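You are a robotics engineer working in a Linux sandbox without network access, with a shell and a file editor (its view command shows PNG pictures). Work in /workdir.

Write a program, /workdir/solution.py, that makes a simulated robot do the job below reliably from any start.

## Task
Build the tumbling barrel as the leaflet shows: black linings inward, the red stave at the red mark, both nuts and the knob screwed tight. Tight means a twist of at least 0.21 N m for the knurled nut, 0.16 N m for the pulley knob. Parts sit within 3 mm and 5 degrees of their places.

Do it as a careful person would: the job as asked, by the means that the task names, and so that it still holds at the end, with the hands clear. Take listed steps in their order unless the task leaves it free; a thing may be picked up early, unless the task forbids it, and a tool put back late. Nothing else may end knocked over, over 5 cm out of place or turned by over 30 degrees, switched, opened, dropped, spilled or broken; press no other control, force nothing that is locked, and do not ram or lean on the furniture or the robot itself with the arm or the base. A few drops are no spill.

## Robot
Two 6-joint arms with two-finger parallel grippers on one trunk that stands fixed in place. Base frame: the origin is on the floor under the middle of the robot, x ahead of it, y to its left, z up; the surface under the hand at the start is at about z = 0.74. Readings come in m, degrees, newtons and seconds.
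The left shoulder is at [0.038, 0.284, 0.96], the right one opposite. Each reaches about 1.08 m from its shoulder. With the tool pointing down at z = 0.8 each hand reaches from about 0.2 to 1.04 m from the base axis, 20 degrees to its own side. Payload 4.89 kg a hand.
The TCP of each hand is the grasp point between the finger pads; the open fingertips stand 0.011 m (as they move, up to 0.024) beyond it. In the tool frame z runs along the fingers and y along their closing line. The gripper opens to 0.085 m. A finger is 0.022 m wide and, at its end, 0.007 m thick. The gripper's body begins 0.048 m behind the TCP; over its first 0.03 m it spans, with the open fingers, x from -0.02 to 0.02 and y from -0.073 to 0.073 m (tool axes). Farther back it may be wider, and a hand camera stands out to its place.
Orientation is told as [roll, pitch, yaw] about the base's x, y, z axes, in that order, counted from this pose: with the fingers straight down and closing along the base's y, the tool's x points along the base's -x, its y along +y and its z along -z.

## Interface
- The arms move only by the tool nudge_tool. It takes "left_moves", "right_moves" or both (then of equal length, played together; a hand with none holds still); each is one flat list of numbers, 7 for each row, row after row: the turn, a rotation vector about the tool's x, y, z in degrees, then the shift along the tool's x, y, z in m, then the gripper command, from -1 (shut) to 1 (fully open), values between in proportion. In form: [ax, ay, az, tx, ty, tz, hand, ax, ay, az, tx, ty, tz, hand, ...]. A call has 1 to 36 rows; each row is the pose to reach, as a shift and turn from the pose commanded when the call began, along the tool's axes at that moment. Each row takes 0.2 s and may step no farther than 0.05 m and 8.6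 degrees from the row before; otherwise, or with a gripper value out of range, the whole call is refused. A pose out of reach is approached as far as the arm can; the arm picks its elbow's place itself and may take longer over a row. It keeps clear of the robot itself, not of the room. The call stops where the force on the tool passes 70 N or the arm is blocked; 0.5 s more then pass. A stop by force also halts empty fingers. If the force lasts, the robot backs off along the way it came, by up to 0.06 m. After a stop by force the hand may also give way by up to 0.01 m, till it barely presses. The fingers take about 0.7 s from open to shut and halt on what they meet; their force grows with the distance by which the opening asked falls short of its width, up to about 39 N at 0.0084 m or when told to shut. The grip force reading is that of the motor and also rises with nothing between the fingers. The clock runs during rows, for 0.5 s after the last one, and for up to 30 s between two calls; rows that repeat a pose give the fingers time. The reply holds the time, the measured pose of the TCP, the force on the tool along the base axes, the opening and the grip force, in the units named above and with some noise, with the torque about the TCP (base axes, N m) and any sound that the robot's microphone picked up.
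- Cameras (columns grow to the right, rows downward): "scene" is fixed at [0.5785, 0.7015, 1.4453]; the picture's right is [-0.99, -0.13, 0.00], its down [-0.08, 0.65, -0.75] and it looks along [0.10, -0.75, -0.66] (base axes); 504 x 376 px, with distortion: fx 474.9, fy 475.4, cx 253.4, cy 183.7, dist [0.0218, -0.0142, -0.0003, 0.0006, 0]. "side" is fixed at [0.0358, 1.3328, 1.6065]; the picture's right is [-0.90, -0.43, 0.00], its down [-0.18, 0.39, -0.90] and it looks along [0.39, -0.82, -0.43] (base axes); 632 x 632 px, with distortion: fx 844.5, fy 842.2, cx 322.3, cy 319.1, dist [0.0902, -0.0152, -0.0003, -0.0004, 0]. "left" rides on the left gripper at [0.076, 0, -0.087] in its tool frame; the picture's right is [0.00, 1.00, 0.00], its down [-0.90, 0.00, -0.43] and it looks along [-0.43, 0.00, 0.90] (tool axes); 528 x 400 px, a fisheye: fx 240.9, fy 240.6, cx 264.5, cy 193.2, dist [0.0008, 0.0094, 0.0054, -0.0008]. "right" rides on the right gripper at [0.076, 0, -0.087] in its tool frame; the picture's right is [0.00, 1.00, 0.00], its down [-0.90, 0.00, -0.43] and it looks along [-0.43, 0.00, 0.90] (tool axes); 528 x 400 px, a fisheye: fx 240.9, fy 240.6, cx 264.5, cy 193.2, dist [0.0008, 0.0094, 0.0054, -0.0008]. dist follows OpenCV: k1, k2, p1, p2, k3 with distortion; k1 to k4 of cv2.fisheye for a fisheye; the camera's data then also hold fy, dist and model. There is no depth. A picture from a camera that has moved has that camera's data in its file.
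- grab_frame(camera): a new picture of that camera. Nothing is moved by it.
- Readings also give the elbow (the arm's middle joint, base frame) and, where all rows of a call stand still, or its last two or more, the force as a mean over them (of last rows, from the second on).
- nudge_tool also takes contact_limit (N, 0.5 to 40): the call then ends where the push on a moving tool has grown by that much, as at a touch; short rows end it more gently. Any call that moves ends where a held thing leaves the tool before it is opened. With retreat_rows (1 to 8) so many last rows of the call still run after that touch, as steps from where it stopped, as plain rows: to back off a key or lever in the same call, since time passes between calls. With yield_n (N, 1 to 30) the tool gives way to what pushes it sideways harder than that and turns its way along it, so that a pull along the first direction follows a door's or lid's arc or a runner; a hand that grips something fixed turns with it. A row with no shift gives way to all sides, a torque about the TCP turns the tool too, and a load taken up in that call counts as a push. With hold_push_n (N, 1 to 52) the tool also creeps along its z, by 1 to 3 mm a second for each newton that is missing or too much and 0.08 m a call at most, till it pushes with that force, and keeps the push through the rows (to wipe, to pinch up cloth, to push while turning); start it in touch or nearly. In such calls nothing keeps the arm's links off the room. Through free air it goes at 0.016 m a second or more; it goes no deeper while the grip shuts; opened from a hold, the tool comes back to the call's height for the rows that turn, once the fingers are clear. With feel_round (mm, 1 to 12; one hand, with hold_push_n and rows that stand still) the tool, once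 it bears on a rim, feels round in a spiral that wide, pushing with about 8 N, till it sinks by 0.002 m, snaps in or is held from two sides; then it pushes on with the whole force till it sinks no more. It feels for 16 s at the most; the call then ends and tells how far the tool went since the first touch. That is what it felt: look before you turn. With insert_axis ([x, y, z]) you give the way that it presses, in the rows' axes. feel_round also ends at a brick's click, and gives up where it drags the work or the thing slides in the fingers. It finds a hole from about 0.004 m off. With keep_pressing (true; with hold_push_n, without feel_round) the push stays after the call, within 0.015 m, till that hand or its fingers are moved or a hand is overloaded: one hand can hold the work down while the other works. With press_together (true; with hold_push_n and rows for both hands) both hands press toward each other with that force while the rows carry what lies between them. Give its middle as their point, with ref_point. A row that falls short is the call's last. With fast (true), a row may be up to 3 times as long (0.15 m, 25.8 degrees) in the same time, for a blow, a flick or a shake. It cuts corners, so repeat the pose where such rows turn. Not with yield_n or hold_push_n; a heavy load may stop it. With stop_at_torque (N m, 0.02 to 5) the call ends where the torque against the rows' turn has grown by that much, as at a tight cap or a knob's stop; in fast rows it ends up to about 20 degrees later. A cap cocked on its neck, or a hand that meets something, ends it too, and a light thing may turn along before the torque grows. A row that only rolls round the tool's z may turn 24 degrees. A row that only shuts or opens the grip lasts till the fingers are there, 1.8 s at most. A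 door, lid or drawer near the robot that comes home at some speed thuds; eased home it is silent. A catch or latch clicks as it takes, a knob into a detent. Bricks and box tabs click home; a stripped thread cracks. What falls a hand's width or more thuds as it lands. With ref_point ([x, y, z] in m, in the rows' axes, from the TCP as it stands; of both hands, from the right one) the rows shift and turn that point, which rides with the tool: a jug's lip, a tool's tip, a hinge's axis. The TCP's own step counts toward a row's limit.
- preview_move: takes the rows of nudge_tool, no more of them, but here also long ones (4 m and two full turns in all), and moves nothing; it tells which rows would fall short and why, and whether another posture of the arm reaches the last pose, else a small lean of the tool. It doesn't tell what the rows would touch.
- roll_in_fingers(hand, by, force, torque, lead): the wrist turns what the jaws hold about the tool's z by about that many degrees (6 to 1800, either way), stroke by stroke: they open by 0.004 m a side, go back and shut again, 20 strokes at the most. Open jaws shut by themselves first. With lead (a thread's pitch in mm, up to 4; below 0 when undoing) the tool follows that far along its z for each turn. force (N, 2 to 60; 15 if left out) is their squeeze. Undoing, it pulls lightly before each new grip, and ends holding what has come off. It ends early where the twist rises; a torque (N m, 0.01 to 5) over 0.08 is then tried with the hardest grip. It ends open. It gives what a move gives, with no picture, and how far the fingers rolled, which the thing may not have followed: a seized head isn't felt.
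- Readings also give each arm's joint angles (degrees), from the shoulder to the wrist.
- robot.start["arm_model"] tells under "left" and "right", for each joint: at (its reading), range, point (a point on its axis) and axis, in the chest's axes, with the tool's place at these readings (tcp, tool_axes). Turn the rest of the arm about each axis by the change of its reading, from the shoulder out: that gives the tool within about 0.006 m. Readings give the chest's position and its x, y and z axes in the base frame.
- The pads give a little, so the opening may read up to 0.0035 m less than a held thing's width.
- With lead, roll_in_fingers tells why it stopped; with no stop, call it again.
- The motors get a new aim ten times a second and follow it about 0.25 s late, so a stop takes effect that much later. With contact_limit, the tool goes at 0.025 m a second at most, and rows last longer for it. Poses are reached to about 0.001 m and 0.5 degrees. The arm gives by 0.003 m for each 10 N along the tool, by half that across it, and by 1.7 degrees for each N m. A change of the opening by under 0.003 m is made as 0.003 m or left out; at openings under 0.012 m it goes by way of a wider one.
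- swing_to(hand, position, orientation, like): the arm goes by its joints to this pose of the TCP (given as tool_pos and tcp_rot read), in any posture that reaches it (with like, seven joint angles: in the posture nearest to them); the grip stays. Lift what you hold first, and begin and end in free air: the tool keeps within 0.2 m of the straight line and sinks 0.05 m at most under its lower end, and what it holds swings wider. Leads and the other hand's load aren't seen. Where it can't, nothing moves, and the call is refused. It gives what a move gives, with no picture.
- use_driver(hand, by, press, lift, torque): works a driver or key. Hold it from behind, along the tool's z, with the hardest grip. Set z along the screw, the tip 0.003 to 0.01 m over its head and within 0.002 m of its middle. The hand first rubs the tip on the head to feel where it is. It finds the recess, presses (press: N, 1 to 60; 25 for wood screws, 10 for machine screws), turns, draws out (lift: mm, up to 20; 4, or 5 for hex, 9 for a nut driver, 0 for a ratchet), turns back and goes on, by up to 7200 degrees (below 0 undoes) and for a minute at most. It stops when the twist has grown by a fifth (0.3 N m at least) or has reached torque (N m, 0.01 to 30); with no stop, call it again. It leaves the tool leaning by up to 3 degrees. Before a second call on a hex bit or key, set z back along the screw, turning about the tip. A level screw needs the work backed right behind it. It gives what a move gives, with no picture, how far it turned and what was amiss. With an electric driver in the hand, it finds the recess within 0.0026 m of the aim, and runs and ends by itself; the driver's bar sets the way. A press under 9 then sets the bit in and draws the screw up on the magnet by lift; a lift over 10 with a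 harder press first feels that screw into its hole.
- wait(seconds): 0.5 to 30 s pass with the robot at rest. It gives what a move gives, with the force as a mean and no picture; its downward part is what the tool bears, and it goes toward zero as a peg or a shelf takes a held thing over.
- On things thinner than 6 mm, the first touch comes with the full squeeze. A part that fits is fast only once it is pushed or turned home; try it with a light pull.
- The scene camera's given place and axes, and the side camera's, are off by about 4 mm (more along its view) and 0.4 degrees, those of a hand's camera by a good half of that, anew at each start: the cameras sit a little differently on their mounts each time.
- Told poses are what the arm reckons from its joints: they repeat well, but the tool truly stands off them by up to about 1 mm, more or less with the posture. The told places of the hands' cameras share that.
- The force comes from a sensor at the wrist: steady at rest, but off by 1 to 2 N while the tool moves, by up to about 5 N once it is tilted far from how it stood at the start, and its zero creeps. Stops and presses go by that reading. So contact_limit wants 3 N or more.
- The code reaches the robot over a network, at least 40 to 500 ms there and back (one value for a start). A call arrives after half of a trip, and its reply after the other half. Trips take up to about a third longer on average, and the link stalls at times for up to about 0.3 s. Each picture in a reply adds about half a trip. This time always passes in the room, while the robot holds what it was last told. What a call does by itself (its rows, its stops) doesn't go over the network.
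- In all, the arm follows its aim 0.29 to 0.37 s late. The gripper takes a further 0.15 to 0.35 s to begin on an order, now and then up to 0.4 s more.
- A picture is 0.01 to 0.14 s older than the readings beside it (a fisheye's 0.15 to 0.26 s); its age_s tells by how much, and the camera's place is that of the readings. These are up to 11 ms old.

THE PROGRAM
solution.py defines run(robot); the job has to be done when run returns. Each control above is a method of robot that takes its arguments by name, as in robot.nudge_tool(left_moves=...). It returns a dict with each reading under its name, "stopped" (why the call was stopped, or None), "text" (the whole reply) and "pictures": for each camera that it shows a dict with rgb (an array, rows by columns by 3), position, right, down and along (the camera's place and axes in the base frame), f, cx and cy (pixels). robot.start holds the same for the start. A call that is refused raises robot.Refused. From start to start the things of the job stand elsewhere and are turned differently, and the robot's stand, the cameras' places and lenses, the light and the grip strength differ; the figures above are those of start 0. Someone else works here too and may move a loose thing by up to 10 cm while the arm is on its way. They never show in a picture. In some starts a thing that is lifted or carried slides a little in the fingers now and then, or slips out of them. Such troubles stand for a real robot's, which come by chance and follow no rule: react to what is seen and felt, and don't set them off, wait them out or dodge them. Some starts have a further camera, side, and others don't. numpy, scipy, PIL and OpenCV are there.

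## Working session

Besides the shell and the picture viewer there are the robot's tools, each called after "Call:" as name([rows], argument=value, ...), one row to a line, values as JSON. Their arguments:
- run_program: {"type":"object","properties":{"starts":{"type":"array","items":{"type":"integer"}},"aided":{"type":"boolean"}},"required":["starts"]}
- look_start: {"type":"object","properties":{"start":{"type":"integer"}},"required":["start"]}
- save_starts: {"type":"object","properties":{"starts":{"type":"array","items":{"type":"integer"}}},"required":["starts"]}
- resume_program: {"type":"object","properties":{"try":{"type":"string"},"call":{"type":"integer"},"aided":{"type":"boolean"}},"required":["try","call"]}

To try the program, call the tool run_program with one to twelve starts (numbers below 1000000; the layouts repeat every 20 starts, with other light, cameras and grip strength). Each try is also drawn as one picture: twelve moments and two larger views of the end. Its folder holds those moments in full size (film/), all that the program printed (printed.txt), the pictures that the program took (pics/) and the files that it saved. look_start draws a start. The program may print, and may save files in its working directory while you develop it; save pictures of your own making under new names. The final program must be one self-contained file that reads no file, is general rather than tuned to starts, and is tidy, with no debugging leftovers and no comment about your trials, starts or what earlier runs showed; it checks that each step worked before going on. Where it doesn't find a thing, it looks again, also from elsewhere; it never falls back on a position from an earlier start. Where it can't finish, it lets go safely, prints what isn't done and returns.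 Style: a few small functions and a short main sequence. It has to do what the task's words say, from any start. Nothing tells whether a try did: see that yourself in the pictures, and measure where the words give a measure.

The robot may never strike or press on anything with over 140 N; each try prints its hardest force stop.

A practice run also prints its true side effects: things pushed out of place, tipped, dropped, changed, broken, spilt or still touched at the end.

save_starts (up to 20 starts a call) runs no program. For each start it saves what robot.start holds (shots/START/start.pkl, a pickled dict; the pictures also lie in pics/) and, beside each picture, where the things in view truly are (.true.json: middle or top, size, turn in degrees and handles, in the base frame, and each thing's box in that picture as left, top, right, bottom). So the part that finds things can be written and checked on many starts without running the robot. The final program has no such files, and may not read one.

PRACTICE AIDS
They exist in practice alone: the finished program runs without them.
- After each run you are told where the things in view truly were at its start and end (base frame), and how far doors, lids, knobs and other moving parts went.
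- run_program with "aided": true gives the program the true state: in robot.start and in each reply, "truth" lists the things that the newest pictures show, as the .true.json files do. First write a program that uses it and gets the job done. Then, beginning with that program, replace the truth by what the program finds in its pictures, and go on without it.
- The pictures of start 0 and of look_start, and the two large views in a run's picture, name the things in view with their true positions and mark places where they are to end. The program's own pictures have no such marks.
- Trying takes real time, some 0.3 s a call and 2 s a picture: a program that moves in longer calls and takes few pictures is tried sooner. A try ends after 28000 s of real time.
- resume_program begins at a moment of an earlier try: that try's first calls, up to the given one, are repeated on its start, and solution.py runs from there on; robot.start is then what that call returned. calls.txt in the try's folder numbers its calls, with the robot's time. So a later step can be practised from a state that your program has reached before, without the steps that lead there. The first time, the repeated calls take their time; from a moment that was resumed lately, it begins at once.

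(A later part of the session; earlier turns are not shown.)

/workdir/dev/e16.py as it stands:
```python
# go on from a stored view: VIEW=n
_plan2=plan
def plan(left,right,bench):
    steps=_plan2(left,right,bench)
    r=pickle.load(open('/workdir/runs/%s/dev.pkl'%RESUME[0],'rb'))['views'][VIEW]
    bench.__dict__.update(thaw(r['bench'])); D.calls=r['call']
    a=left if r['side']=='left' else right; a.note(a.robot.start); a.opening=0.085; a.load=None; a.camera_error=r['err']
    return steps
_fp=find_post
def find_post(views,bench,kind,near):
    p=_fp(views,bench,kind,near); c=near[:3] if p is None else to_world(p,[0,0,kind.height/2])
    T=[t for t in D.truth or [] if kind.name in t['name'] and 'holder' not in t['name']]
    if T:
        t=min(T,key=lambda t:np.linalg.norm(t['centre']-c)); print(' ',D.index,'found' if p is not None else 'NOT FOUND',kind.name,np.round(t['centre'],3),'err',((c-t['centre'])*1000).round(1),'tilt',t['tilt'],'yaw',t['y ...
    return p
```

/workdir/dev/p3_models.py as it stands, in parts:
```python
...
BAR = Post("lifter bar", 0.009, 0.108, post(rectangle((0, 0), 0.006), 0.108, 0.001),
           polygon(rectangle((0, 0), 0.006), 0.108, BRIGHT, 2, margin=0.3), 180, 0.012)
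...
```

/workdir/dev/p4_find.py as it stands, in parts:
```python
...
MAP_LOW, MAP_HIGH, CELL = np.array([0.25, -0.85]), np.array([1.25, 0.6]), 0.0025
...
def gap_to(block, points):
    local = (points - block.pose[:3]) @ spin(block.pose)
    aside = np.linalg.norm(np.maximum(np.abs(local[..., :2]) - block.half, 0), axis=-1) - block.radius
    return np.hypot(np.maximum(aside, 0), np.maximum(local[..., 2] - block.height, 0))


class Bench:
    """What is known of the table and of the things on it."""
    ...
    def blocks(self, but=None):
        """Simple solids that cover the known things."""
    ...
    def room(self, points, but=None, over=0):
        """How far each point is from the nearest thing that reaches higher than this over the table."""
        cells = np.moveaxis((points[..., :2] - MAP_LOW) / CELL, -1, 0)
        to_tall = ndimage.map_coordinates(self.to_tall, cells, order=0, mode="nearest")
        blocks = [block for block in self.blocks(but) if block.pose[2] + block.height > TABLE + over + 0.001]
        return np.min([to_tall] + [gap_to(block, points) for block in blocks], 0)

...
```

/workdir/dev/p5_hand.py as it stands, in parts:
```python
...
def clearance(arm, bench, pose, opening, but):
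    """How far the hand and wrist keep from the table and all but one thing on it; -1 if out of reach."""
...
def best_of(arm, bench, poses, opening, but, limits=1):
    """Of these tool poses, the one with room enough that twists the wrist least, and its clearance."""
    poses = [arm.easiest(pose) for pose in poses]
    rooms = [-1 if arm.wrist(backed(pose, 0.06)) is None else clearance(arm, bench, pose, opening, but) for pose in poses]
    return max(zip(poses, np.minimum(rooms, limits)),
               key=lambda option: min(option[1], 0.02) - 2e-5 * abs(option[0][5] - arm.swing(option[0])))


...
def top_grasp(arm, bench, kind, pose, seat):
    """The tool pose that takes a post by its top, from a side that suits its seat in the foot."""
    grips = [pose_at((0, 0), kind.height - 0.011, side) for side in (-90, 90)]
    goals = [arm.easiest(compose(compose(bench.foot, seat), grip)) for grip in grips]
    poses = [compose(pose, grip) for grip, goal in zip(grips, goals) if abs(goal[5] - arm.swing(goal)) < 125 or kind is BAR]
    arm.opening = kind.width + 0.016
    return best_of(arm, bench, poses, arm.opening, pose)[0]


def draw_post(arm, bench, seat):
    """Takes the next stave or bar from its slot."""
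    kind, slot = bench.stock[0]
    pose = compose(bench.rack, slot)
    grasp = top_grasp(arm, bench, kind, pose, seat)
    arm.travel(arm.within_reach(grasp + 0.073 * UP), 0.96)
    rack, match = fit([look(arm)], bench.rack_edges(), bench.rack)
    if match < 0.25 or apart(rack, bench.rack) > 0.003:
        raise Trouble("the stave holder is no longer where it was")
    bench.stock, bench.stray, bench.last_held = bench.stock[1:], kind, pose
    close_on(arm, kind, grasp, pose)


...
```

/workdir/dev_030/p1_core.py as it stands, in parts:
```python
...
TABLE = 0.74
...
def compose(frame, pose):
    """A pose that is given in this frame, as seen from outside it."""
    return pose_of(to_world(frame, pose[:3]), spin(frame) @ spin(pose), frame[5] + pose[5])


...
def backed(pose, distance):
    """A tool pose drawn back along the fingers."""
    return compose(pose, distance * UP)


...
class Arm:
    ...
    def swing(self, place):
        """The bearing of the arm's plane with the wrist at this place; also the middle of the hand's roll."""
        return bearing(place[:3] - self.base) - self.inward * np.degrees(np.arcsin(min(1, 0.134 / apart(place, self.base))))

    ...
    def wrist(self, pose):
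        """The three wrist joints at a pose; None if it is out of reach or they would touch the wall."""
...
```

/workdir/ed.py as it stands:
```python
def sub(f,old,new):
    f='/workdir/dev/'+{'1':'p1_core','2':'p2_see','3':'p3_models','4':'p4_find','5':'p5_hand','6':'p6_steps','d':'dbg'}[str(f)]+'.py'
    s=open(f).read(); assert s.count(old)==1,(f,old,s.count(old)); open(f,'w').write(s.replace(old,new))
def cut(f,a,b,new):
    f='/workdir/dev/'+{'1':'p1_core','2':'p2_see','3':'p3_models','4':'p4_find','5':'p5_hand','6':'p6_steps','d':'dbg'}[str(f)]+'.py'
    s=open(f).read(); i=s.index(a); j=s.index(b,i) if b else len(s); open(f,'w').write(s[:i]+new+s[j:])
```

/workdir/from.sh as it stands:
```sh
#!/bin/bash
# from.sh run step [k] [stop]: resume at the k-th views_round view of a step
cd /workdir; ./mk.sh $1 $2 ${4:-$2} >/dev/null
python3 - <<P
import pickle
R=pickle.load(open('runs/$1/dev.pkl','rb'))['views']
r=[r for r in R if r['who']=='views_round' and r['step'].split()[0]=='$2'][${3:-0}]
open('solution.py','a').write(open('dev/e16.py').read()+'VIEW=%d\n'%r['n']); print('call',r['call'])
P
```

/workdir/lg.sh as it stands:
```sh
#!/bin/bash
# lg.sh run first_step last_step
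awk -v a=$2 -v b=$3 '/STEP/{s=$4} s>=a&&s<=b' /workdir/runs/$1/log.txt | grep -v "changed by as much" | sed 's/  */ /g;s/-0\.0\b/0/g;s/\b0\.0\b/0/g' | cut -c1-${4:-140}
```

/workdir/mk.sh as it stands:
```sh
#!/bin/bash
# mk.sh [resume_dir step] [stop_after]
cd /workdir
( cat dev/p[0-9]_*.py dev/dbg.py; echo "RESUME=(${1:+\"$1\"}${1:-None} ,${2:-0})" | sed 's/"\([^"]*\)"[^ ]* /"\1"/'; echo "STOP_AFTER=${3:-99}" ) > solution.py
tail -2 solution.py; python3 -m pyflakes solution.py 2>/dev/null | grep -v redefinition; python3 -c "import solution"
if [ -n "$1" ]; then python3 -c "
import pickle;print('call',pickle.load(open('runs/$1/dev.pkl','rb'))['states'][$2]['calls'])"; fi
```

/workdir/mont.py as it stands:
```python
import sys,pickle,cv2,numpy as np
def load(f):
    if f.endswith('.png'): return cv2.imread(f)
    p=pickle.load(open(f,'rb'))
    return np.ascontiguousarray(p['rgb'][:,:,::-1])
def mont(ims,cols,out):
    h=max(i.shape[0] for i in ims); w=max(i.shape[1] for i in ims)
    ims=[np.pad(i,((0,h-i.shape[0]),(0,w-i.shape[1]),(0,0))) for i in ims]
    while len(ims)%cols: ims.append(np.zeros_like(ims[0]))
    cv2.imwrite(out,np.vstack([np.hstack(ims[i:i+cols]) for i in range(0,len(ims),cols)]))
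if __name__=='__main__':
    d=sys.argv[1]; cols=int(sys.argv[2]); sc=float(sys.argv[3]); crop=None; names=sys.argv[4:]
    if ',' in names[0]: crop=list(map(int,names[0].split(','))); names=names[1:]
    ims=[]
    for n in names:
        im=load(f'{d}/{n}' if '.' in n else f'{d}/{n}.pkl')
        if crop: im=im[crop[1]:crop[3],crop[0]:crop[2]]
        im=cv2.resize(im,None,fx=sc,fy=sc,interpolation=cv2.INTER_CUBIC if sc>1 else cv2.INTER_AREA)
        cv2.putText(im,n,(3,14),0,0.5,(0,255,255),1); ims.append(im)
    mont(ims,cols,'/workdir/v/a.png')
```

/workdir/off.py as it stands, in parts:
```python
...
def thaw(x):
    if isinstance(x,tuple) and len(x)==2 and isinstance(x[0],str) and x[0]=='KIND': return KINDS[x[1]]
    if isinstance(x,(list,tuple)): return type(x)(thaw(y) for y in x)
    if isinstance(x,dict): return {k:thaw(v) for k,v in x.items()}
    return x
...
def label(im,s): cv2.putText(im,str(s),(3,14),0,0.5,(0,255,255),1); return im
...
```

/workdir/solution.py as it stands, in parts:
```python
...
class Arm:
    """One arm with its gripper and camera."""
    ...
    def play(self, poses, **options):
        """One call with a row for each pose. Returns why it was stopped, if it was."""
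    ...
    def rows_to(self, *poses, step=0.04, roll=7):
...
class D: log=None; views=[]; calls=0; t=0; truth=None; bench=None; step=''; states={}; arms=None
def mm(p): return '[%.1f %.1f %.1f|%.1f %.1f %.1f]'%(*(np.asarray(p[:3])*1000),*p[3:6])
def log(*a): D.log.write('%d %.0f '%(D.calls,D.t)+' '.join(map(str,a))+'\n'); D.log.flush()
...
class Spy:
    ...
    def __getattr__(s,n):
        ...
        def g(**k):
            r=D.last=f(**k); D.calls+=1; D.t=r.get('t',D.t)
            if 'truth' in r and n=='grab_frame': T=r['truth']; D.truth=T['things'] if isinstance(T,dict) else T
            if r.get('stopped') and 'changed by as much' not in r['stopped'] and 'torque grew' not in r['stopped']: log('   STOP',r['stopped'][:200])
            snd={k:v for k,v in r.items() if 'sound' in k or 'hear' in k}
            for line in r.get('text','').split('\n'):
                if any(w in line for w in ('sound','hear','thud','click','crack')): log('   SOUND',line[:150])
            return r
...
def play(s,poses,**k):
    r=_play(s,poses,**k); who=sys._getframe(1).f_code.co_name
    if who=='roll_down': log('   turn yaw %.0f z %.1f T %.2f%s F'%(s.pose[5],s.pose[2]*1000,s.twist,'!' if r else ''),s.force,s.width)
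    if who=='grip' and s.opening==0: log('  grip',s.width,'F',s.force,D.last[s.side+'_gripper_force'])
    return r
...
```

Call:
resume_program(try="036_start10", call=79, aided=true)

```text
start 10: the program ran to its end; ended at 472 s after 165 calls; force stops 0; side effects: none; picture: runs/037_start10/film.png
truly, at the start (base frame, m): barrel foot middle [0.724, -0.016, 0.824], turned -84.0 degrees; barrel stave middle [0.619, 0.251, 0.806], turned 91.0 degrees; barrel stave middle [0.669, 0.252, 0.806], turned 91.0 degrees; barrel stave middle [0.719, 0.253, 0.806], turned 91.0 degrees; barrel stave middle [0.769, 0.254, 0.806], turned 91.0 degrees; red hatch stave middle [0.621, 0.171, 0.806], turned 91.0 degrees; barrel stave middle [0.671, 0.172, 0.806], turned 91.0 degrees; barrel stave middle [0.721, 0.173, 0.806], turned 91.0 degrees; barrel stave middle [0.771, 0.174, 0.806], turned 91.0 degrees; lifter bar middle [0.652, 0.316, 0.8], turned -89.0 degrees; lifter bar middle [0.732, 0.318, 0.8], turned -89.0 degrees; barrel top plate middle [0.748, -0.256, 0.776], turned -92.0 degrees; nylon spacer middle [0.54, -0.03, 0.744], turned 36.0 degrees; nylon spacer middle [0.486, 0.048, 0.744], turned -16.0 degrees; belt pulley middle [0.867, -0.428, 0.748], turned 147.0 degrees; knurled nut middle [0.605, -0.273, 0.746], turned 54.0 degrees
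truly, at the end (base frame, m): barrel foot middle [0.724, -0.016, 0.824], turned -84.0 degrees; barrel stave middle [0.619, 0.251, 0.806], turned 91.0 degrees; barrel stave middle [0.669, 0.252, 0.806], turned 91.0 degrees; barrel stave middle [0.719, 0.253, 0.806], turned 91.0 degrees; barrel stave middle [0.769, 0.254, 0.806], turned 91.0 degrees; red hatch stave middle [0.621, 0.171, 0.806], turned 91.0 degrees; barrel stave middle [0.671, 0.172, 0.806], turned 91.0 degrees; barrel stave middle [0.721, 0.173, 0.806], turned 91.0 degrees; barrel stave middle [0.771, 0.174, 0.806], turned 91.0 degrees; lifter bar middle [0.721, 0.014, 0.806], turned -173.0 degrees; lifter bar middle [0.732, 0.318, 0.8], turned -89.0 degrees; barrel top plate middle [0.748, -0.256, 0.776], turned -92.0 degrees; nylon spacer middle [0.54, -0.03, 0.744], turned 36.0 degrees; nylon spacer middle [0.486, 0.048, 0.744], turned -16.0 degrees; belt pulley middle [0.867, -0.428, 0.748], turned 147.0 degrees; knurled nut middle [0.605, -0.273, 0.746], turned 54.0 degrees
  3 found lifter bar [0.668 0.077 0.746] err [-0.4 -1.9  1.1] tilt 90 yaw -49.0
Trouble with a lifter bar: there was no room to take the lifter bar.
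  3 found lifter bar [0.647 0.07  0.746] err [-0.4 -1.6  0.1] tilt 90 yaw -47.0
Trouble with a lifter bar: there was no room to take the lifter bar.
  3 found lifter bar [0.587 0.07  0.746] err [-0.4 -1.5  0.3] tilt 90 yaw 134.0
  3 found lifter bar [0.898 0.413 0.794] err [-0.2 -1.7  0. ] tilt 180 yaw -120.0
dev stop
calls 244 t 471.9 views 32
```

```bash
cd /workdir; ./lg.sh 037_start10 3 3 170 | grep -E "find_post -|feel|TROUBLE|DROP| grip|STOP|draw_" | head -19; ./from.sh 036_start15 5
```

```text
98 162 find_post -> [627.8 38.7 747.8|-61.2 67.0 37.7]
100 174 feel draw_clear [0.6 0.2 1.5|0 0 -0.1] F [-0.1 0. 4. ] w 0
101 178 draw_clear -> None
101 178 TROUBLE in pick_fallen there was no room to take the lifter bar
142 243 find_post -> [686.2 105.2 746.1|61.3 -65.9 -136.4]
144 255 feel draw_clear [-0.5 1.3 1.8|0.1 0.2 0.3] F [ 0.1 -0.2 1. ] w 0
145 259 draw_clear -> None
145 259 TROUBLE in pick_fallen there was no room to take the lifter bar
182 320 find_post -> [626.1 105.3 746.4|61.5 -66.0 -46.1]
186 339 feel close_on [-0.8 -1.0 -0.3|-0.2 0.3 0.3] F [ 2.4 -0.6 -2.5] w 0.03
187 340 grip 0.012 F [ 2.3 -0.4 -2.3] 29.1
195 367 feel set_aside [-0.2 -0.5 5.7|0.1 0.1 0.1] F [ 3.2 0.3 -1. ] w 0.012
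220 404 find_post -> [897.8 411.3 740.0|0 0 -120.5]
223 418 feel close_on [0.3 -0.5 -0.1|-0.3 0.2 -0.2] F [-0.3 -0.1 0.3] w 0.0275
224 420 grip 0.012 F [-0.4 0.1 0.5] 28.8
226 423 feel carry_post [0.2 -0.2 -0.2|-0.3 0.2 -0.2] F [-0.4 -0.1 -0.5] w 0.012
229 438 feel carry_post [-0.2 0.5 0.5|-0.2 -0.1 -0.1] F [0.4 0.1 0. ] w 0.012
232 453 feel carry_post [-1.5 0.6 2.1|-0.2 0.2 0] F [-0.4 0.2 0. ] w 0.012
237 461 feel carry_post [-0.1 -0.2 -0.3|0 0.2 0.1] F [-0.6 -0.1 0.4] w 0.012
call 291
```

Call:
resume_program(try="036_start15", call=291, aided=true)

```text
start 15: the program ran to its end; ended at 1150 s after 292 calls; force stops 6, the hardest at 70 N; side effects: none; picture: runs/038_start15/film.png
truly, at the start (base frame, m): barrel foot middle [0.753, -0.017, 0.824], turned 179.0 degrees; barrel stave middle [0.614, 0.236, 0.806], turned 114.0 degrees; barrel stave middle [0.659, 0.256, 0.806], turned 114.0 degrees; barrel stave middle [0.705, 0.276, 0.806], turned 114.0 degrees; barrel stave middle [0.751, 0.297, 0.806], turned 114.0 degrees; red hatch stave middle [0.646, 0.163, 0.806], turned 114.0 degrees; barrel stave middle [0.692, 0.183, 0.806], turned 114.0 degrees; barrel stave middle [0.738, 0.203, 0.806], turned 114.0 degrees; barrel stave middle [0.783, 0.224, 0.806], turned 114.0 degrees; lifter bar middle [0.619, 0.31, 0.8], turned -66.0 degrees; lifter bar middle [0.692, 0.342, 0.8], turned -66.0 degrees; barrel top plate middle [0.729, -0.251, 0.776], turned -94.0 degrees; nylon spacer middle [0.587, 0.024, 0.744], turned -1.0 degrees; nylon spacer middle [0.83, -0.394, 0.744], turned 147.0 degrees; belt pulley middle [0.678, -0.471, 0.748], turned 56.0 degrees; knurled nut middle [0.555, -0.24, 0.746], turned -82.0 degrees
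truly, at the end (base frame, m): barrel foot middle [0.721, -0.008, 0.824], turned 180.0 degrees; barrel stave middle [0.614, 0.236, 0.806], turned 114.0 degrees; barrel stave middle [0.659, 0.256, 0.806], turned 114.0 degrees; barrel stave middle [0.705, 0.276, 0.806], turned 114.0 degrees; barrel stave middle [0.751, 0.297, 0.806], turned 114.0 degrees; red hatch stave middle [0.577, 0.094, 0.745], turned 1.0 degrees; barrel stave middle [0.692, 0.183, 0.806], turned 114.0 degrees; barrel stave middle [0.738, 0.203, 0.806], turned 114.0 degrees; barrel stave middle [0.783, 0.224, 0.806], turned 114.0 degrees; lifter bar middle [0.751, -0.008, 0.806], turned -90.0 degrees; lifter bar middle [0.691, -0.007, 0.806], turned -90.0 degrees; barrel top plate middle [0.729, -0.251, 0.776], turned -94.0 degrees; nylon spacer middle [0.537, 0.024, 0.744], turned -1.0 degrees; nylon spacer middle [0.83, -0.394, 0.744], turned 147.0 degrees; belt pulley middle [0.678, -0.471, 0.748], turned 56.0 degrees; knurled nut middle [0.555, -0.24, 0.746], turned -82.0 degrees
  5 found stave [0.59  0.04  0.745] err [0.3 0.3 1.2] tilt 90 yaw 1.0
Trouble with a stave: there was no room to take the stave.
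  5 found stave [0.577 0.094 0.745] err [-0.2  0.7  1.1] tilt 90 yaw 1.0
Trouble with a stave: stopped in row 18 (left hand): the force on the tool passed its limit at 70 N (the readings are from after the stop); the commanded pose is now the measured one.
  5 found stave [0.577 0.094 0.745] err [-0.2  0.8  0.8] tilt 90 yaw 1.0
Trouble with a stave: stopped in row 18 (left hand): the force on the tool passed its limit at 70 N (the readings are from after the stop); the commanded pose is now the measured one.
  5 found stave [0.577 0.094 0.745] err [-0.3  0.7  0.6] tilt 90 yaw 1.0
Trouble with a stave: stopped in row 18 (left hand): the force on the tool passed its limit at 70 N (the readings are from after the stop); the commanded pose is now the measured one.
  5 found stave [0.577 0.094 0.745] err [-0.3  0.8  1.1] tilt 90 yaw 1.0
Trouble with a stave: stopped in row 18 (left hand): the force on the tool passed its limit at 70 N (the readings are from after the stop); the commanded pose is now the measured one.
  5 found stave [0.577 0.094 0.745] err [-0.2  0.9  0.9] tilt 90 yaw 1.0
Trouble with a stave: stopped in row 18 (left hand): the force on the tool passed its limit at 70 N (the readings are from after the stop); the commanded pose is now the measured one.
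  5 found stave [0.577 0.094 0.745] err [-0.3  0.8  1.2] tilt 90 yaw 1.0
Trouble with a stave: stopped in row 18 (left hand): the force on the tool passed its limit at 70 N (the readings are from after the stop); the commanded pose is now the measured one.
Not done: a stave, a stave, a stave, a stave, a stave, a stave, a stave, a stave, clearing the left hand, the top plate, the spacer, the spacer, the nut, the nut, tightening the nut, tightening the nut, tightening the nut, tightening the nut, tightening the nut, the pulley, the knob, tightening the knob, tightening the knob, clearing the right hand.
calls 583 t 1149.8 views 59
```

```bash
cd /workdir; ./from.sh 036_start7 3
```

```text
call 127
```

```bash
cd /workdir; ./lg.sh 038_start15 5 5 170 | grep -v -E "fit find_post|look.*views_round|measure_" | head -19; ls runs/038_start15/film runs/038_start15/pics | head -30; sed -n '1,3p' runs/038_start15/calls.txt; grep -n -i "stop" runs/038_start15/calls.txt | head -5
```

```text
291 0 STEP 5 a stave
310 628 find_post -> [589.0 100.3 745.2|89.0 2.0 -88.3]
310 628 PRINT 5 found stave [0.59 0.04 0.745] err [0.3 0.3 1.2] tilt 90 yaw 1.0
312 643 feel draw_clear [-0.4 -0.3 1.4|-0.1 0 0] F [1. 0.2 0.6] w 0
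313 647 draw_clear -> None
313 647 TROUBLE in pick_fallen there was no room to take the stave
313 647 PRINT Trouble with a stave: there was no room to take the stave.
334 683 recover -> None
351 713 find_post -> [575.3 154.7 745.2|89.1 2.2 271.0]
351 713 PRINT 5 found stave [0.577 0.094 0.745] err [-0.2 0.7 1.1] tilt 90 yaw 1.0
353 726 STOP stopped in row 18 (left hand): the force on the tool passed its limit at 70 N (the readings are from after the stop); the commanded pose is now the measured 
353 726 TROUBLE in pick_fallen stopped in row 18 (left hand): the force on the tool passed its limit at 70 N (the readings are from after the stop); the commanded pose is
353 726 PRINT Trouble with a stave: stopped in row 18 (left hand): the force on the tool passed its limit at 70 N (the readings are from after the stop); the commanded po
375 760 recover -> None
398 798 find_post -> [575.3 154.8 745.0|89.2 2.2 -88.6]
398 798 PRINT 5 found stave [0.577 0.094 0.745] err [-0.2 0.8 0.8] tilt 90 yaw 1.0
400 811 STOP stopped in row 18 (left hand): the force on the tool passed its limit at 70 N (the readings are from after the stop); the commanded pose is now the measured 
400 811 TROUBLE in pick_fallen stopped in row 18 (left hand): the force on the tool passed its limit at 70 N (the readings are from after the stop); the commanded pose is
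400 811 PRINT Trouble with a stave: stopped in row 18 (left hand): the force on the tool passed its limit at 70 N (the readings are from after the stop); the commanded po
runs/038_start15/film:
00_0s.png
01_46s.png
02_83s.png
03_129s.png
04_184s.png
05_256s.png
06_368s.png
07_517s.png
08_722s.png
09_854s.png
10_998s.png
11_1150s.png

runs/038_start15/pics:
336_left.json
336_left.png
339_left.json
339_left.png
343_left.json
343_left.png
348_left.json
348_left.png
353_left.json
353_left.png
356_left.json
356_left.png
368_left.json
368_left.png
373_left.json
1 1.4 s nudge_tool
2 2.8 s wait
3 3.1 s grab_frame
```

View /workdir/runs/038_start15/film.png

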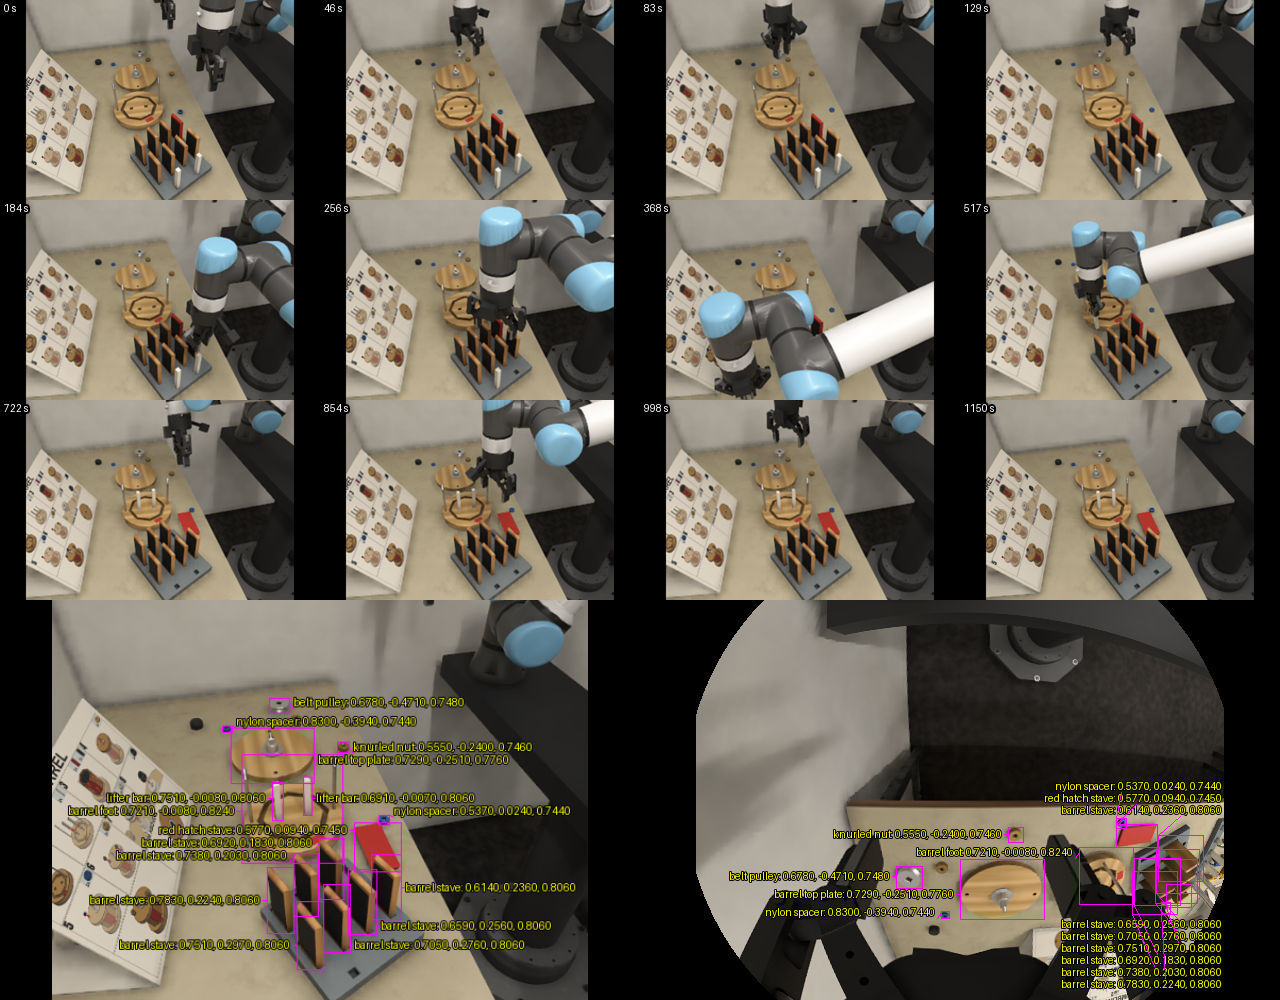

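```bash
cd /workdir; python3 - <<'E'
from ed import *
sub('d',"log('   STOP',r['stopped'][:200])","log('   STOP',r['stopped'][:110],*([r[a+k] for a in ('left','right') for k in ('_tool_pos','_tcp_rot','_joint angles','_ft_force')] if 'limit at' in r['stopped'] or 'block' in r['stopped'] else []))")
E
./from.sh 038_start15 5 9; cat >> solution.py <<'E'
_go=Arm.go
def go(s,*p,**k):
    if np.linalg.norm(p[-1][3:5])>20:
        log('GO',*[mm(x) for x in (s.aim,)+p]); rows=s.rows_to(*p,**k)
        for r in rows:
            st=s.play([r]); log('   row',mm(r),'at',mm(s.pose),D.last['left_joint angles'],s.force)
            if st or np.linalg.norm(s.force)>20: s.robot.grab_frame(camera='scene'); s.robot.grab_frame(camera='right'); raise KeyboardInterrupt
        raise KeyboardInterrupt
    _go(s,*p,**k)
Arm.go=go
E
```

```text
call 351
```

Call:
resume_program(try="038_start15", call=351, aided=true)

```text
start 15: the program ran to its end; ended at 801 s after 61 calls; force stops 1, the hardest at 70 N; side effects: none; picture: runs/039_start15/film.png
truly, at the start (base frame, m): barrel foot middle [0.753, -0.017, 0.824], turned 179.0 degrees; barrel stave middle [0.614, 0.236, 0.806], turned 114.0 degrees; barrel stave middle [0.659, 0.256, 0.806], turned 114.0 degrees; barrel stave middle [0.705, 0.276, 0.806], turned 114.0 degrees; barrel stave middle [0.751, 0.297, 0.806], turned 114.0 degrees; red hatch stave middle [0.646, 0.163, 0.806], turned 114.0 degrees; barrel stave middle [0.692, 0.183, 0.806], turned 114.0 degrees; barrel stave middle [0.738, 0.203, 0.806], turned 114.0 degrees; barrel stave middle [0.783, 0.224, 0.806], turned 114.0 degrees; lifter bar middle [0.619, 0.31, 0.8], turned -66.0 degrees; lifter bar middle [0.692, 0.342, 0.8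], turned -66.0 degrees; barrel top plate middle [0.729, -0.251, 0.776], turned -94.0 degrees; nylon spacer middle [0.587, 0.024, 0.744], turned -1.0 degrees; nylon spacer middle [0.83, -0.394, 0.744], turned 147.0 degrees; belt pulley middle [0.678, -0.471, 0.748], turned 56.0 degrees; knurled nut middle [0.555, -0.24, 0.746], turned -82.0 degrees
truly, at the end (base frame, m): barrel foot middle [0.721, -0.007, 0.824], turned 180.0 degrees; barrel stave middle [0.614, 0.236, 0.806], turned 114.0 degrees; barrel stave middle [0.659, 0.256, 0.806], turned 114.0 degrees; barrel stave middle [0.705, 0.276, 0.806], turned 114.0 degrees; barrel stave middle [0.751, 0.297, 0.806], turned 114.0 degrees; red hatch stave middle [0.577, 0.094, 0.745], turned 1.0 degrees; barrel stave middle [0.692, 0.183, 0.806], turned 114.0 degrees; barrel stave middle [0.738, 0.203, 0.806], turned 114.0 degrees; barrel stave middle [0.783, 0.224, 0.806], turned 114.0 degrees; lifter bar middle [0.751, -0.007, 0.806], turned -90.0 degrees; lifter bar middle [0.691, -0.006, 0.806], turned -90.0 degrees; barrel top plate middle [0.729, -0.251, 0.776], turned -94.0 degrees; nylon spacer middle [0.537, 0.024, 0.744], turned -1.0 degrees; nylon spacer middle [0.83, -0.394, 0.744], turned 147.0 degrees; belt pulley middle [0.678, -0.471, 0.748], turned 56.0 degrees; knurled nut middle [0.555, -0.24, 0.746], turned -82.0 degrees
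  5 found stave [0.577 0.094 0.745] err [-0.4  0.8  0.7] tilt 90 yaw 1.0
dev stop
calls 412 t 799.7 views 5
```

```bash
cd /workdir; grep -E "GO|row|STOP" runs/039_start15/log.txt | sed 's/  */ /g' | cut -c1-210 | tail -22; ls runs/039_start15/pics | tail -4
```

```text
390 777 row [596.8 34.8 1000.0|20.7 0.4 20.4] at [596.5 34.2 1000.3|20.7 0.2 20.4] [30.5, 31.2, 0.0, 70.3, 90.4, 107.7, 52.6] [-0.6 0.4 -0.6]
391 778 row [595.6 36.1 1000.0|22.2 0.4 13.6] at [595.7 35.6 1000.2|21.9 0.1 13.5] [30.7, 31.4, 0.0, 70.1, 89.7, 108.7, 46.2] [ 0.2 0. -0.6]
392 779 row [594.3 37.4 1000.0|23.7 0.4 6.8] at [593.6 37.0 1000.3|23.4 0.3 6.8] [31.1, 31.8, 0.0, 69.5, 88.4, 109.7, 40.2] [-0.1 0.7 -0.3]
393 780 row [593.1 38.6 1000.0|25.2 0.5 -0.0] at [593.5 38.6 1000.4|25.1 0.5 -0.1] [31.4, 32.3, 0.0, 68.7, 87.0, 111.0, 33.9] [-0.3 -0.2 0. ]
394 781 row [591.9 39.9 1000.0|26.7 0.5 -6.9] at [591.7 40.2 1000.4|26.4 0.6 -6.5] [31.7, 32.6, 0.0, 68.4, 85.9, 111.9, 28.1] [-0.4 0.4 -0.6]
395 782 row [590.7 41.1 1000.0|28.1 0.5 -13.7] at [590.6 41.2 1000.2|27.9 0.4 -13.3] [32.1, 33.0, 0.0, 68.0, 84.9, 113.2, 22.2] [-0.2 0.1 -0.8]
396 784 row [589.5 42.4 1000.0|29.6 0.5 -20.5] at [590.0 42.1 1000.4|29.4 0.5 -20.4] [32.4, 33.5, 0.0, 67.4, 83.6, 114.2, 15.7] [-0.3 0.2 0.1]
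397 785 row [588.2 43.7 1000.0|31.1 0.6 -27.3] at [588.1 43.4 1000.4|30.8 0.6 -27.1] [32.8, 33.9, 0.0, 66.9, 82.4, 115.2, 9.8] [ 0.1 0.3 -0.5]
398 786 row [587.0 44.9 1000.0|32.6 0.6 -34.1] at [586.4 44.5 1000.0|32.6 0.7 -33.8] [33.2, 34.5, 0.0, 66.2, 80.8, 116.5, 4.1] [-0.8 0.2 -0.4]
399 787 row [585.8 46.2 1000.0|34.1 0.6 -40.9] at [585.8 45.9 1000.2|34.0 0.4 -40.6] [33.5, 34.8, 0.0, 65.9, 80.0, 117.6, -2.0] [-0.5 0.2 -0.2]
400 788 row [584.6 47.5 1000.0|35.6 0.7 -47.7] at [585.0 47.1 1000.3|35.6 0.8 -47.6] [33.7, 35.4, 0.0, 65.0, 78.2, 118.5, -8.2] [-0.8 -0.2 -0.2]
401 789 row [583.4 48.7 1000.0|37.0 0.7 -54.5] at [583.3 48.1 1000.1|37.0 0.6 -54.5] [34.1, 35.8, 0.0, 64.7, 77.1, 119.5, -14.2] [-0.3 0.1 -0.9]
402 790 row [582.1 50.0 1000.0|38.5 0.7 -61.3] at [582.2 49.2 1000.1|38.3 0.6 -61.0] [34.4, 36.2, 0.0, 64.3, 75.9, 120.4, -19.9] [-1.3 0.3 -0.6]
403 792 row [580.9 51.3 1000.0|40.0 0.7 -68.2] at [581.3 51.0 1000.1|40.0 0.5 -68.1] [34.6, 36.6, 0.0, 64.0, 74.7, 121.6, -26.1] [-0.1 -0.2 -0.7]
404 793 row [579.7 52.5 1000.0|41.5 0.8 -75.0] at [579.7 51.9 999.8|41.6 0.9 -74.7] [34.9, 37.3, 0.0, 63.0, 72.7, 122.4, -31.6] [-0.7 0.3 -0.8]
405 794 row [578.5 53.8 1000.0|43.0 0.8 -81.8] at [578.9 53.3 1000.6|42.7 0.8 -81.6] [35.1, 37.6, 0.0, 62.8, 71.7, 123.2, -37.8] [-1.2 -0.1 -0.5]
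406 795 row [577.2 55.1 1000.0|44.4 0.8 -88.6] at [577.1 54.3 999.8|44.3 0.8 -88.4] [35.4, 38.1, 0.0, 62.4, 70.3, 124.2, -43.5] [-1. 0.4 -0.9]
407 796 row [577.2 55.1 961.4|44.4 0.8 -88.6] at [577.4 54.6 961.6|44.4 0.8 -88.4] [35.4, 39.4, 0.0, 65.9, 75.0, 124.2, -43.5] [-1.2 0.5 -1.3]
408 797 row [577.2 55.1 922.8|44.4 0.8 -88.6] at [577.5 54.3 923.0|44.4 0.8 -88.4] [35.4, 41.2, 0.0, 68.8, 79.7, 124.2, -43.4] [-0.9 -0.4 -1. ]
409 798 row [577.2 55.1 884.2|44.4 0.8 -88.6] at [577.5 55.3 884.2|44.4 1.0 -88.4] [35.4, 43.2, 0.0, 71.3, 84.2, 124.2, -43.5] [-1.1 0.5 -0.5]
410 800 STOP stopped in row 1 (left hand): the force on the tool passed its limit at 70 N (the readings are from after the [0.5779, 0.0556, 0.865] [0.8, 44.4, -87.9] [35.3, 44.3, 0.0, 72.3, 86.5, 124.3, -43.4] 
410 800 row [577.2 55.1 845.6|44.4 0.8 -88.6] at [577.9 55.6 865.0|44.4 0.7 -88.2] [35.3, 44.3, 0.0, 72.3, 86.5, 124.3, -43.4] [-1.2 0. -0.7]
463_scene.json
463_scene.png
464_right.json
464_right.png
```

```bash
cd /workdir; python3 -c "
import cv2,numpy as np
a=cv2.imread('runs/039_start15/pics/463_scene.png');b=cv2.imread('runs/039_start15/pics/464_right.png')
a=cv2.resize(a,None,fx=1.5,fy=1.5);b=cv2.resize(b,(int(528*564/400),564));cv2.imwrite('v/a.png',np.hstack([a,b]))"; ls runs/039_start15/pics | tail -8; grep -n "wall\|front" runs/036_start15/log.txt | head -3
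```

```text
423_left.json
423_left.png
426_left.json
426_left.png
463_scene.json
463_scene.png
464_right.json
464_right.png
```

View /workdir/v/a.png

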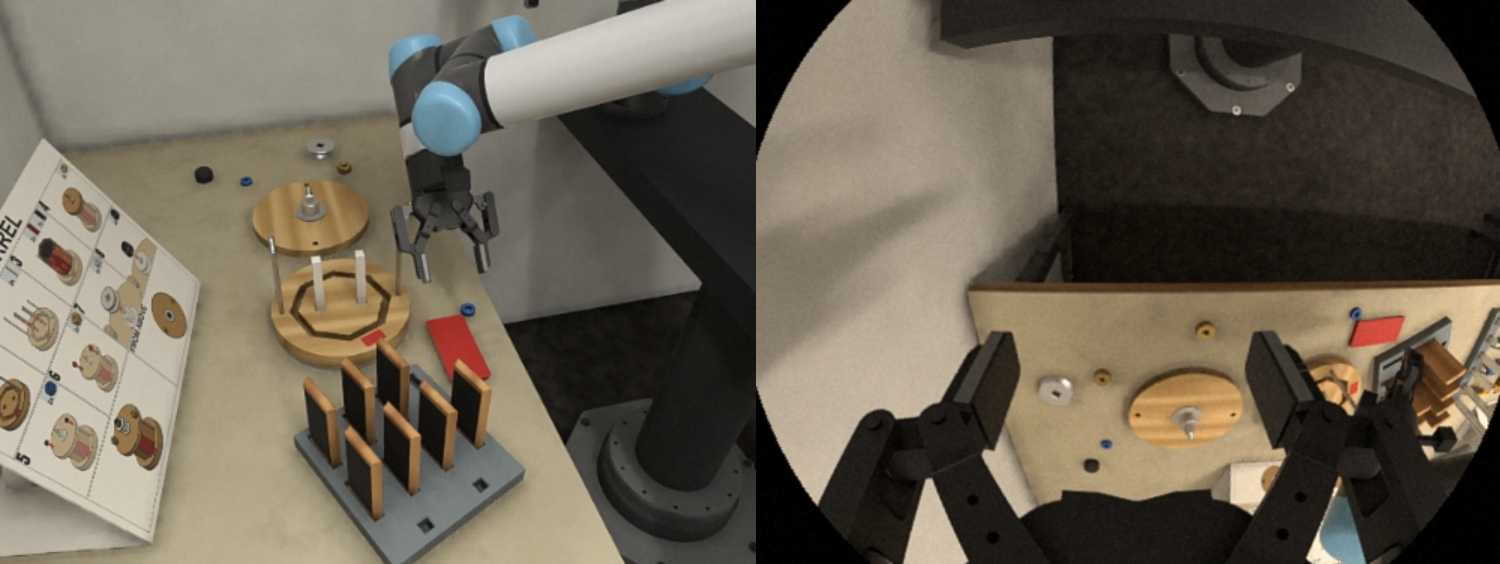

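```bash
cd /workdir; python3 - <<'E'
from ed import *
sub(5,'''    rooms = [-1 if arm.wrist(backed(pose, 0.06)) is None else clearance(arm, bench, pose, opening, but) for pose in poses]
''','''    rooms = [min(clearance(arm, bench, backed(pose, back), opening, but) for back in (0, 0.03, 0.06)) for pose in poses]
''')
sub(5,'''"""Of these tool poses, the one with room enough that twists the wrist least, and its clearance."""''','''"""Of these tool poses, the one with room enough on its way in that twists the wrist least, and that room."""''')
E
./from.sh 038_start15 5 9
```

```text
call 351
```

Call:
resume_program(try="038_start15", call=351, aided=true)

```text
start 15: the program ran to its end; ended at 1296 s after 289 calls; force stops 0; side effects: none; picture: runs/040_start15/film.png
truly, at the start (base frame, m): barrel foot middle [0.753, -0.017, 0.824], turned 179.0 degrees; barrel stave middle [0.614, 0.236, 0.806], turned 114.0 degrees; barrel stave middle [0.659, 0.256, 0.806], turned 114.0 degrees; barrel stave middle [0.705, 0.276, 0.806], turned 114.0 degrees; barrel stave middle [0.751, 0.297, 0.806], turned 114.0 degrees; red hatch stave middle [0.646, 0.163, 0.806], turned 114.0 degrees; barrel stave middle [0.692, 0.183, 0.806], turned 114.0 degrees; barrel stave middle [0.738, 0.203, 0.806], turned 114.0 degrees; barrel stave middle [0.783, 0.224, 0.806], turned 114.0 degrees; lifter bar middle [0.619, 0.31, 0.8], turned -66.0 degrees; lifter bar middle [0.692, 0.342, 0.8], turned -66.0 degrees; barrel top plate middle [0.729, -0.251, 0.776], turned -94.0 degrees; nylon spacer middle [0.587, 0.024, 0.744], turned -1.0 degrees; nylon spacer middle [0.83, -0.394, 0.744], turned 147.0 degrees; belt pulley middle [0.678, -0.471, 0.748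], turned 56.0 degrees; knurled nut middle [0.555, -0.24, 0.746], turned -82.0 degrees
truly, at the end (base frame, m): barrel foot middle [0.721, -0.007, 0.824], turned 180.0 degrees; barrel stave middle [0.614, 0.236, 0.806], turned 114.0 degrees; barrel stave middle [0.659, 0.256, 0.806], turned 114.0 degrees; barrel stave middle [0.705, 0.276, 0.806], turned 114.0 degrees; barrel stave middle [0.751, 0.297, 0.806], turned 114.0 degrees; red hatch stave middle [0.887, 0.369, 0.8], turned -180.0 degrees; barrel stave middle [0.692, 0.183, 0.806], turned 114.0 degrees; barrel stave middle [0.738, 0.203, 0.806], turned 114.0 degrees; barrel stave middle [0.783, 0.224, 0.806], turned 114.0 degrees; lifter bar middle [0.751, -0.007, 0.806], turned -90.0 degrees; lifter bar middle [0.691, -0.006, 0.806], turned -90.0 degrees; barrel top plate middle [0.729, -0.251, 0.776], turned -94.0 degrees; nylon spacer middle [0.537, 0.024, 0.744], turned -1.0 degrees; nylon spacer middle [0.83, -0.394, 0.744], turned 147.0 degrees; belt pulley middle [0.678, -0.471, 0.748], turned 56.0 degrees; knurled nut middle [0.555, -0.24, 0.746], turned -82.0 degrees
  5 found stave [0.577 0.094 0.745] err [-0.2  0.7  0.6] tilt 90 yaw 1.0
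  5 found stave [0.887 0.369 0.8  ] err [-0.3  0.   0. ] tilt 0 yaw -180.0
Trouble with a stave: the left arm cannot reach [  0.572   0.31    0.909   0.      0.    179.892].
  5 found stave [0.887 0.369 0.8  ] err [-0.  -0.1  0. ] tilt 0 yaw -180.0
Trouble with a stave: the left arm cannot reach [  0.572   0.31    0.909   0.      0.    180.026].
  5 found stave [0.887 0.369 0.8  ] err [-0.5  0.6  0. ] tilt 0 yaw -180.0
Trouble with a stave: the left arm cannot reach [  0.572   0.31    0.909   0.      0.    179.669].
  5 found stave [0.887 0.369 0.8  ] err [-0.5  0.3  0. ] tilt 0 yaw -180.0
Trouble with a stave: the left arm cannot reach [  0.572   0.31    0.909   0.      0.    179.129].
  5 found stave [0.887 0.369 0.8  ] err [-0.2 -0.4  0. ] tilt 0 yaw -180.0
Trouble with a stave: the left arm cannot reach [  0.572   0.31    0.909   0.      0.    180.07 ].
  5 found stave [0.887 0.369 0.8  ] err [-0.3 -0.2  0. ] tilt 0 yaw -180.0
Trouble with a stave: the left arm cannot reach [  0.572   0.31    0.909   0.      0.    179.854].
  5 found stave [0.887 0.369 0.8  ] err [-0.4  0.   0. ] tilt 0 yaw -180.0
Trouble with a stave: the left arm cannot reach [  0.572   0.31    0.909   0.      0.    178.818].
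Not done: a stave, a stave, a stave, a stave, a stave, a stave, a stave, a stave, clearing the left hand, the top plate, the spacer, the spacer, the nut, the nut, tightening the nut, tightening the nut, tightening the nut, tightening the nut, tightening the nut, the pulley, the knob, tightening the knob, tightening the knob, clearing the right hand.
calls 640 t 1295.4 views 64
```

```bash
cd /workdir; ./from.sh 036_start7 3
```

```text
call 127
```

Call:
resume_program(try="036_start7", call=127, aided=true)

```text
start 7: the program ran to its end; ended at 808 s after 285 calls; force stops 0; side effects: none; picture: runs/041_start7/film.png
truly, at the start (base frame, m): barrel foot middle [0.86, -0.002, 0.824], turned -100.0 degrees; barrel stave middle [0.709, 0.33, 0.806], turned 59.0 degrees; barrel stave middle [0.752, 0.305, 0.806], turned 59.0 degrees; barrel stave middle [0.795, 0.279, 0.806], turned 59.0 degrees; barrel stave middle [0.838, 0.253, 0.806], turned 59.0 degrees; red hatch stave middle [0.668, 0.262, 0.806], turned 59.0 degrees; barrel stave middle [0.711, 0.236, 0.806], turned 59.0 degrees; barrel stave middle [0.754, 0.21, 0.806], turned 59.0 degrees; barrel stave middle [0.796, 0.184, 0.806], turned 59.0 degrees; lifter bar middle [0.773, 0.368, 0.8], turned -121.0 degrees; lifter bar middle [0.841, 0.327, 0.8], turned -121.0 degrees; barrel top plate middle [0.85, -0.255, 0.776], turned -90.0 degrees; nylon spacer middle [0.634, -0.217, 0.744], turned 30.0 degrees; nylon spacer middle [0.691, -0.176, 0.744], turned 157.0 degrees; belt pulley middle [0.907, -0.531, 0.748], turned -167.0 degrees; knurled nut middle [0.678, -0.093, 0.746], turned -6.0 degrees
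truly, at the end (base frame, m): barrel foot middle [0.722, 0.0, 0.824], turned -99.0 degrees; barrel stave middle [0.709, 0.33, 0.806], turned 59.0 degrees; barrel stave middle [0.752, 0.305, 0.806], turned 59.0 degrees; barrel stave middle [0.795, 0.279, 0.806], turned 59.0 degrees; barrel stave middle [0.838, 0.253, 0.806], turned 59.0 degrees; red hatch stave middle [0.668, 0.262, 0.806], turned 59.0 degrees; barrel stave middle [0.711, 0.236, 0.806], turned 59.0 degrees; barrel stave middle [0.754, 0.21, 0.806], turned 59.0 degrees; barrel stave middle [0.796, 0.184, 0.806], turned 59.0 degrees; lifter bar middle [0.925, 0.405, 0.746], turned 156.0 degrees; lifter bar middle [0.841, 0.327, 0.8], turned -121.0 degrees; barrel top plate middle [0.85, -0.255, 0.776], turned -90.0 degrees; nylon spacer middle [0.634, -0.217, 0.744], turned 30.0 degrees; nylon spacer middle [0.691, -0.176, 0.744], turned 157.0 degrees; belt pulley middle [0.907, -0.531, 0.748], turned -167.0 degrees; knurled nut middle [0.628, 0.147, 0.746], turned 9.0 degrees
  3 found lifter bar [0.984 0.4   0.746] err [-0.3 -0.5  0.7] tilt 90 yaw -23.0
Trouble with a lifter bar: there was no room to take the lifter bar.
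  3 found lifter bar [0.926 0.402 0.746] err [-0.4 -0.3  0.6] tilt 90 yaw -101.0
Trouble with a lifter bar: there was no room to take the lifter bar.
  3 found lifter bar [0.869 0.418 0.746] err [-0.6 -0.5  0. ] tilt 90 yaw 83.0
Trouble with a lifter bar: there was no room to take the lifter bar.
  3 found lifter bar [0.925 0.405 0.746] err [-0.2  0.6  1.5] tilt 90 yaw 156.0
Trouble with a lifter bar: there was no room to take the lifter bar.
  3 found lifter bar [0.925 0.405 0.746] err [-0.3  0.7  1.1] tilt 90 yaw 156.0
Trouble with a lifter bar: there was no room to take the lifter bar.
  3 found lifter bar [0.925 0.405 0.746] err [-0.3  0.4  1.4] tilt 90 yaw 156.0
Trouble with a lifter bar: there was no room to take the lifter bar.
  3 found lifter bar [0.925 0.405 0.746] err [-0.5  0.2  1.4] tilt 90 yaw 156.0
Trouble with a lifter bar: there was no room to take the lifter bar.
Not done: a lifter bar, a lifter bar, a stave, a stave, a stave, a stave, a stave, a stave, a stave, a stave, clearing the left hand, the top plate, the spacer, the spacer, the nut, the nut, tightening the nut, tightening the nut, tightening the nut, tightening the nut, tightening the nut, the pulley, the knob, tightening the knob, tightening the knob, clearing the right hand.
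calls 412 t 808.2 views 60
```

```bash
cd /workdir; cat > f50.py <<'E'
from off import *
ims=[]
for run in sys.argv[1:]:
    st=pickle.load(open(f'runs/{run}/dev.pkl','rb'))['states']; b=Bench(); b.__dict__.update(thaw(st[min(k for k in st if k>=3)]['bench']))
    x,y=np.meshgrid(*[np.arange(a,c,CELL) for a,c in zip(MAP_LOW,MAP_HIGH)],indexing='ij'); P=np.dstack([x,y,0*x+TABLE])
    im=np.zeros(x.shape+(3,),np.uint8); im[b.ever_bare]=(90,90,90); im[b.to_tall<=0]=(0,0,200)
    im[np.min([gap_to(k,P) for k in b.blocks()],0)<=0]=(200,150,0)
    for gx in np.arange(.3,1.25,.1): im[int((gx-MAP_LOW[0])/CELL),::4]=255
    for gy in np.arange(-.8,.6,.1): im[::4,int(round((gy-MAP_LOW[1])/CELL))]=255
    ims.append(label(np.ascontiguousarray(im[::-1,::-1]),run))
mont(ims,2,'v/a.png')
E
python3 f50.py 036_start7 036_start15 036_start3 036_start10
```

```text
(no output)
```

View /workdir/v/a.png

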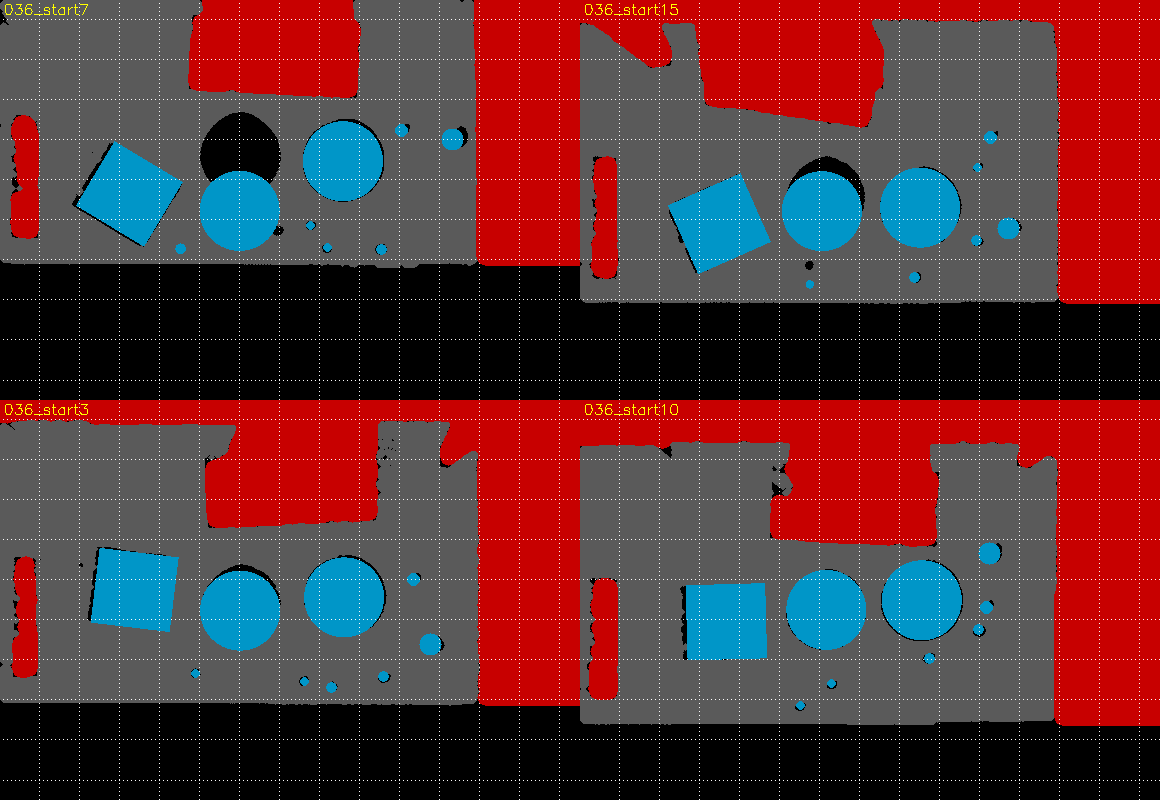

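```bash
cd /workdir; python3 - <<'E'
from ed import *
cut(5,'    poses = [compose(pose, grip) for grip, goal in zip(grips, goals)','\n\ndef draw_post','''    ease = [1 if kind is BAR else (126 - abs(goal[5] - arm.swing(goal))) / 43 for goal in goals]
    arm.opening = kind.width + 0.016
    return best_of(arm, bench, [compose(pose, grip) for grip in grips], arm.opening, pose, ease)[0]
''')
E
./mk.sh
```

```text
RESUME=(None ,0)
STOP_AFTER=99
```

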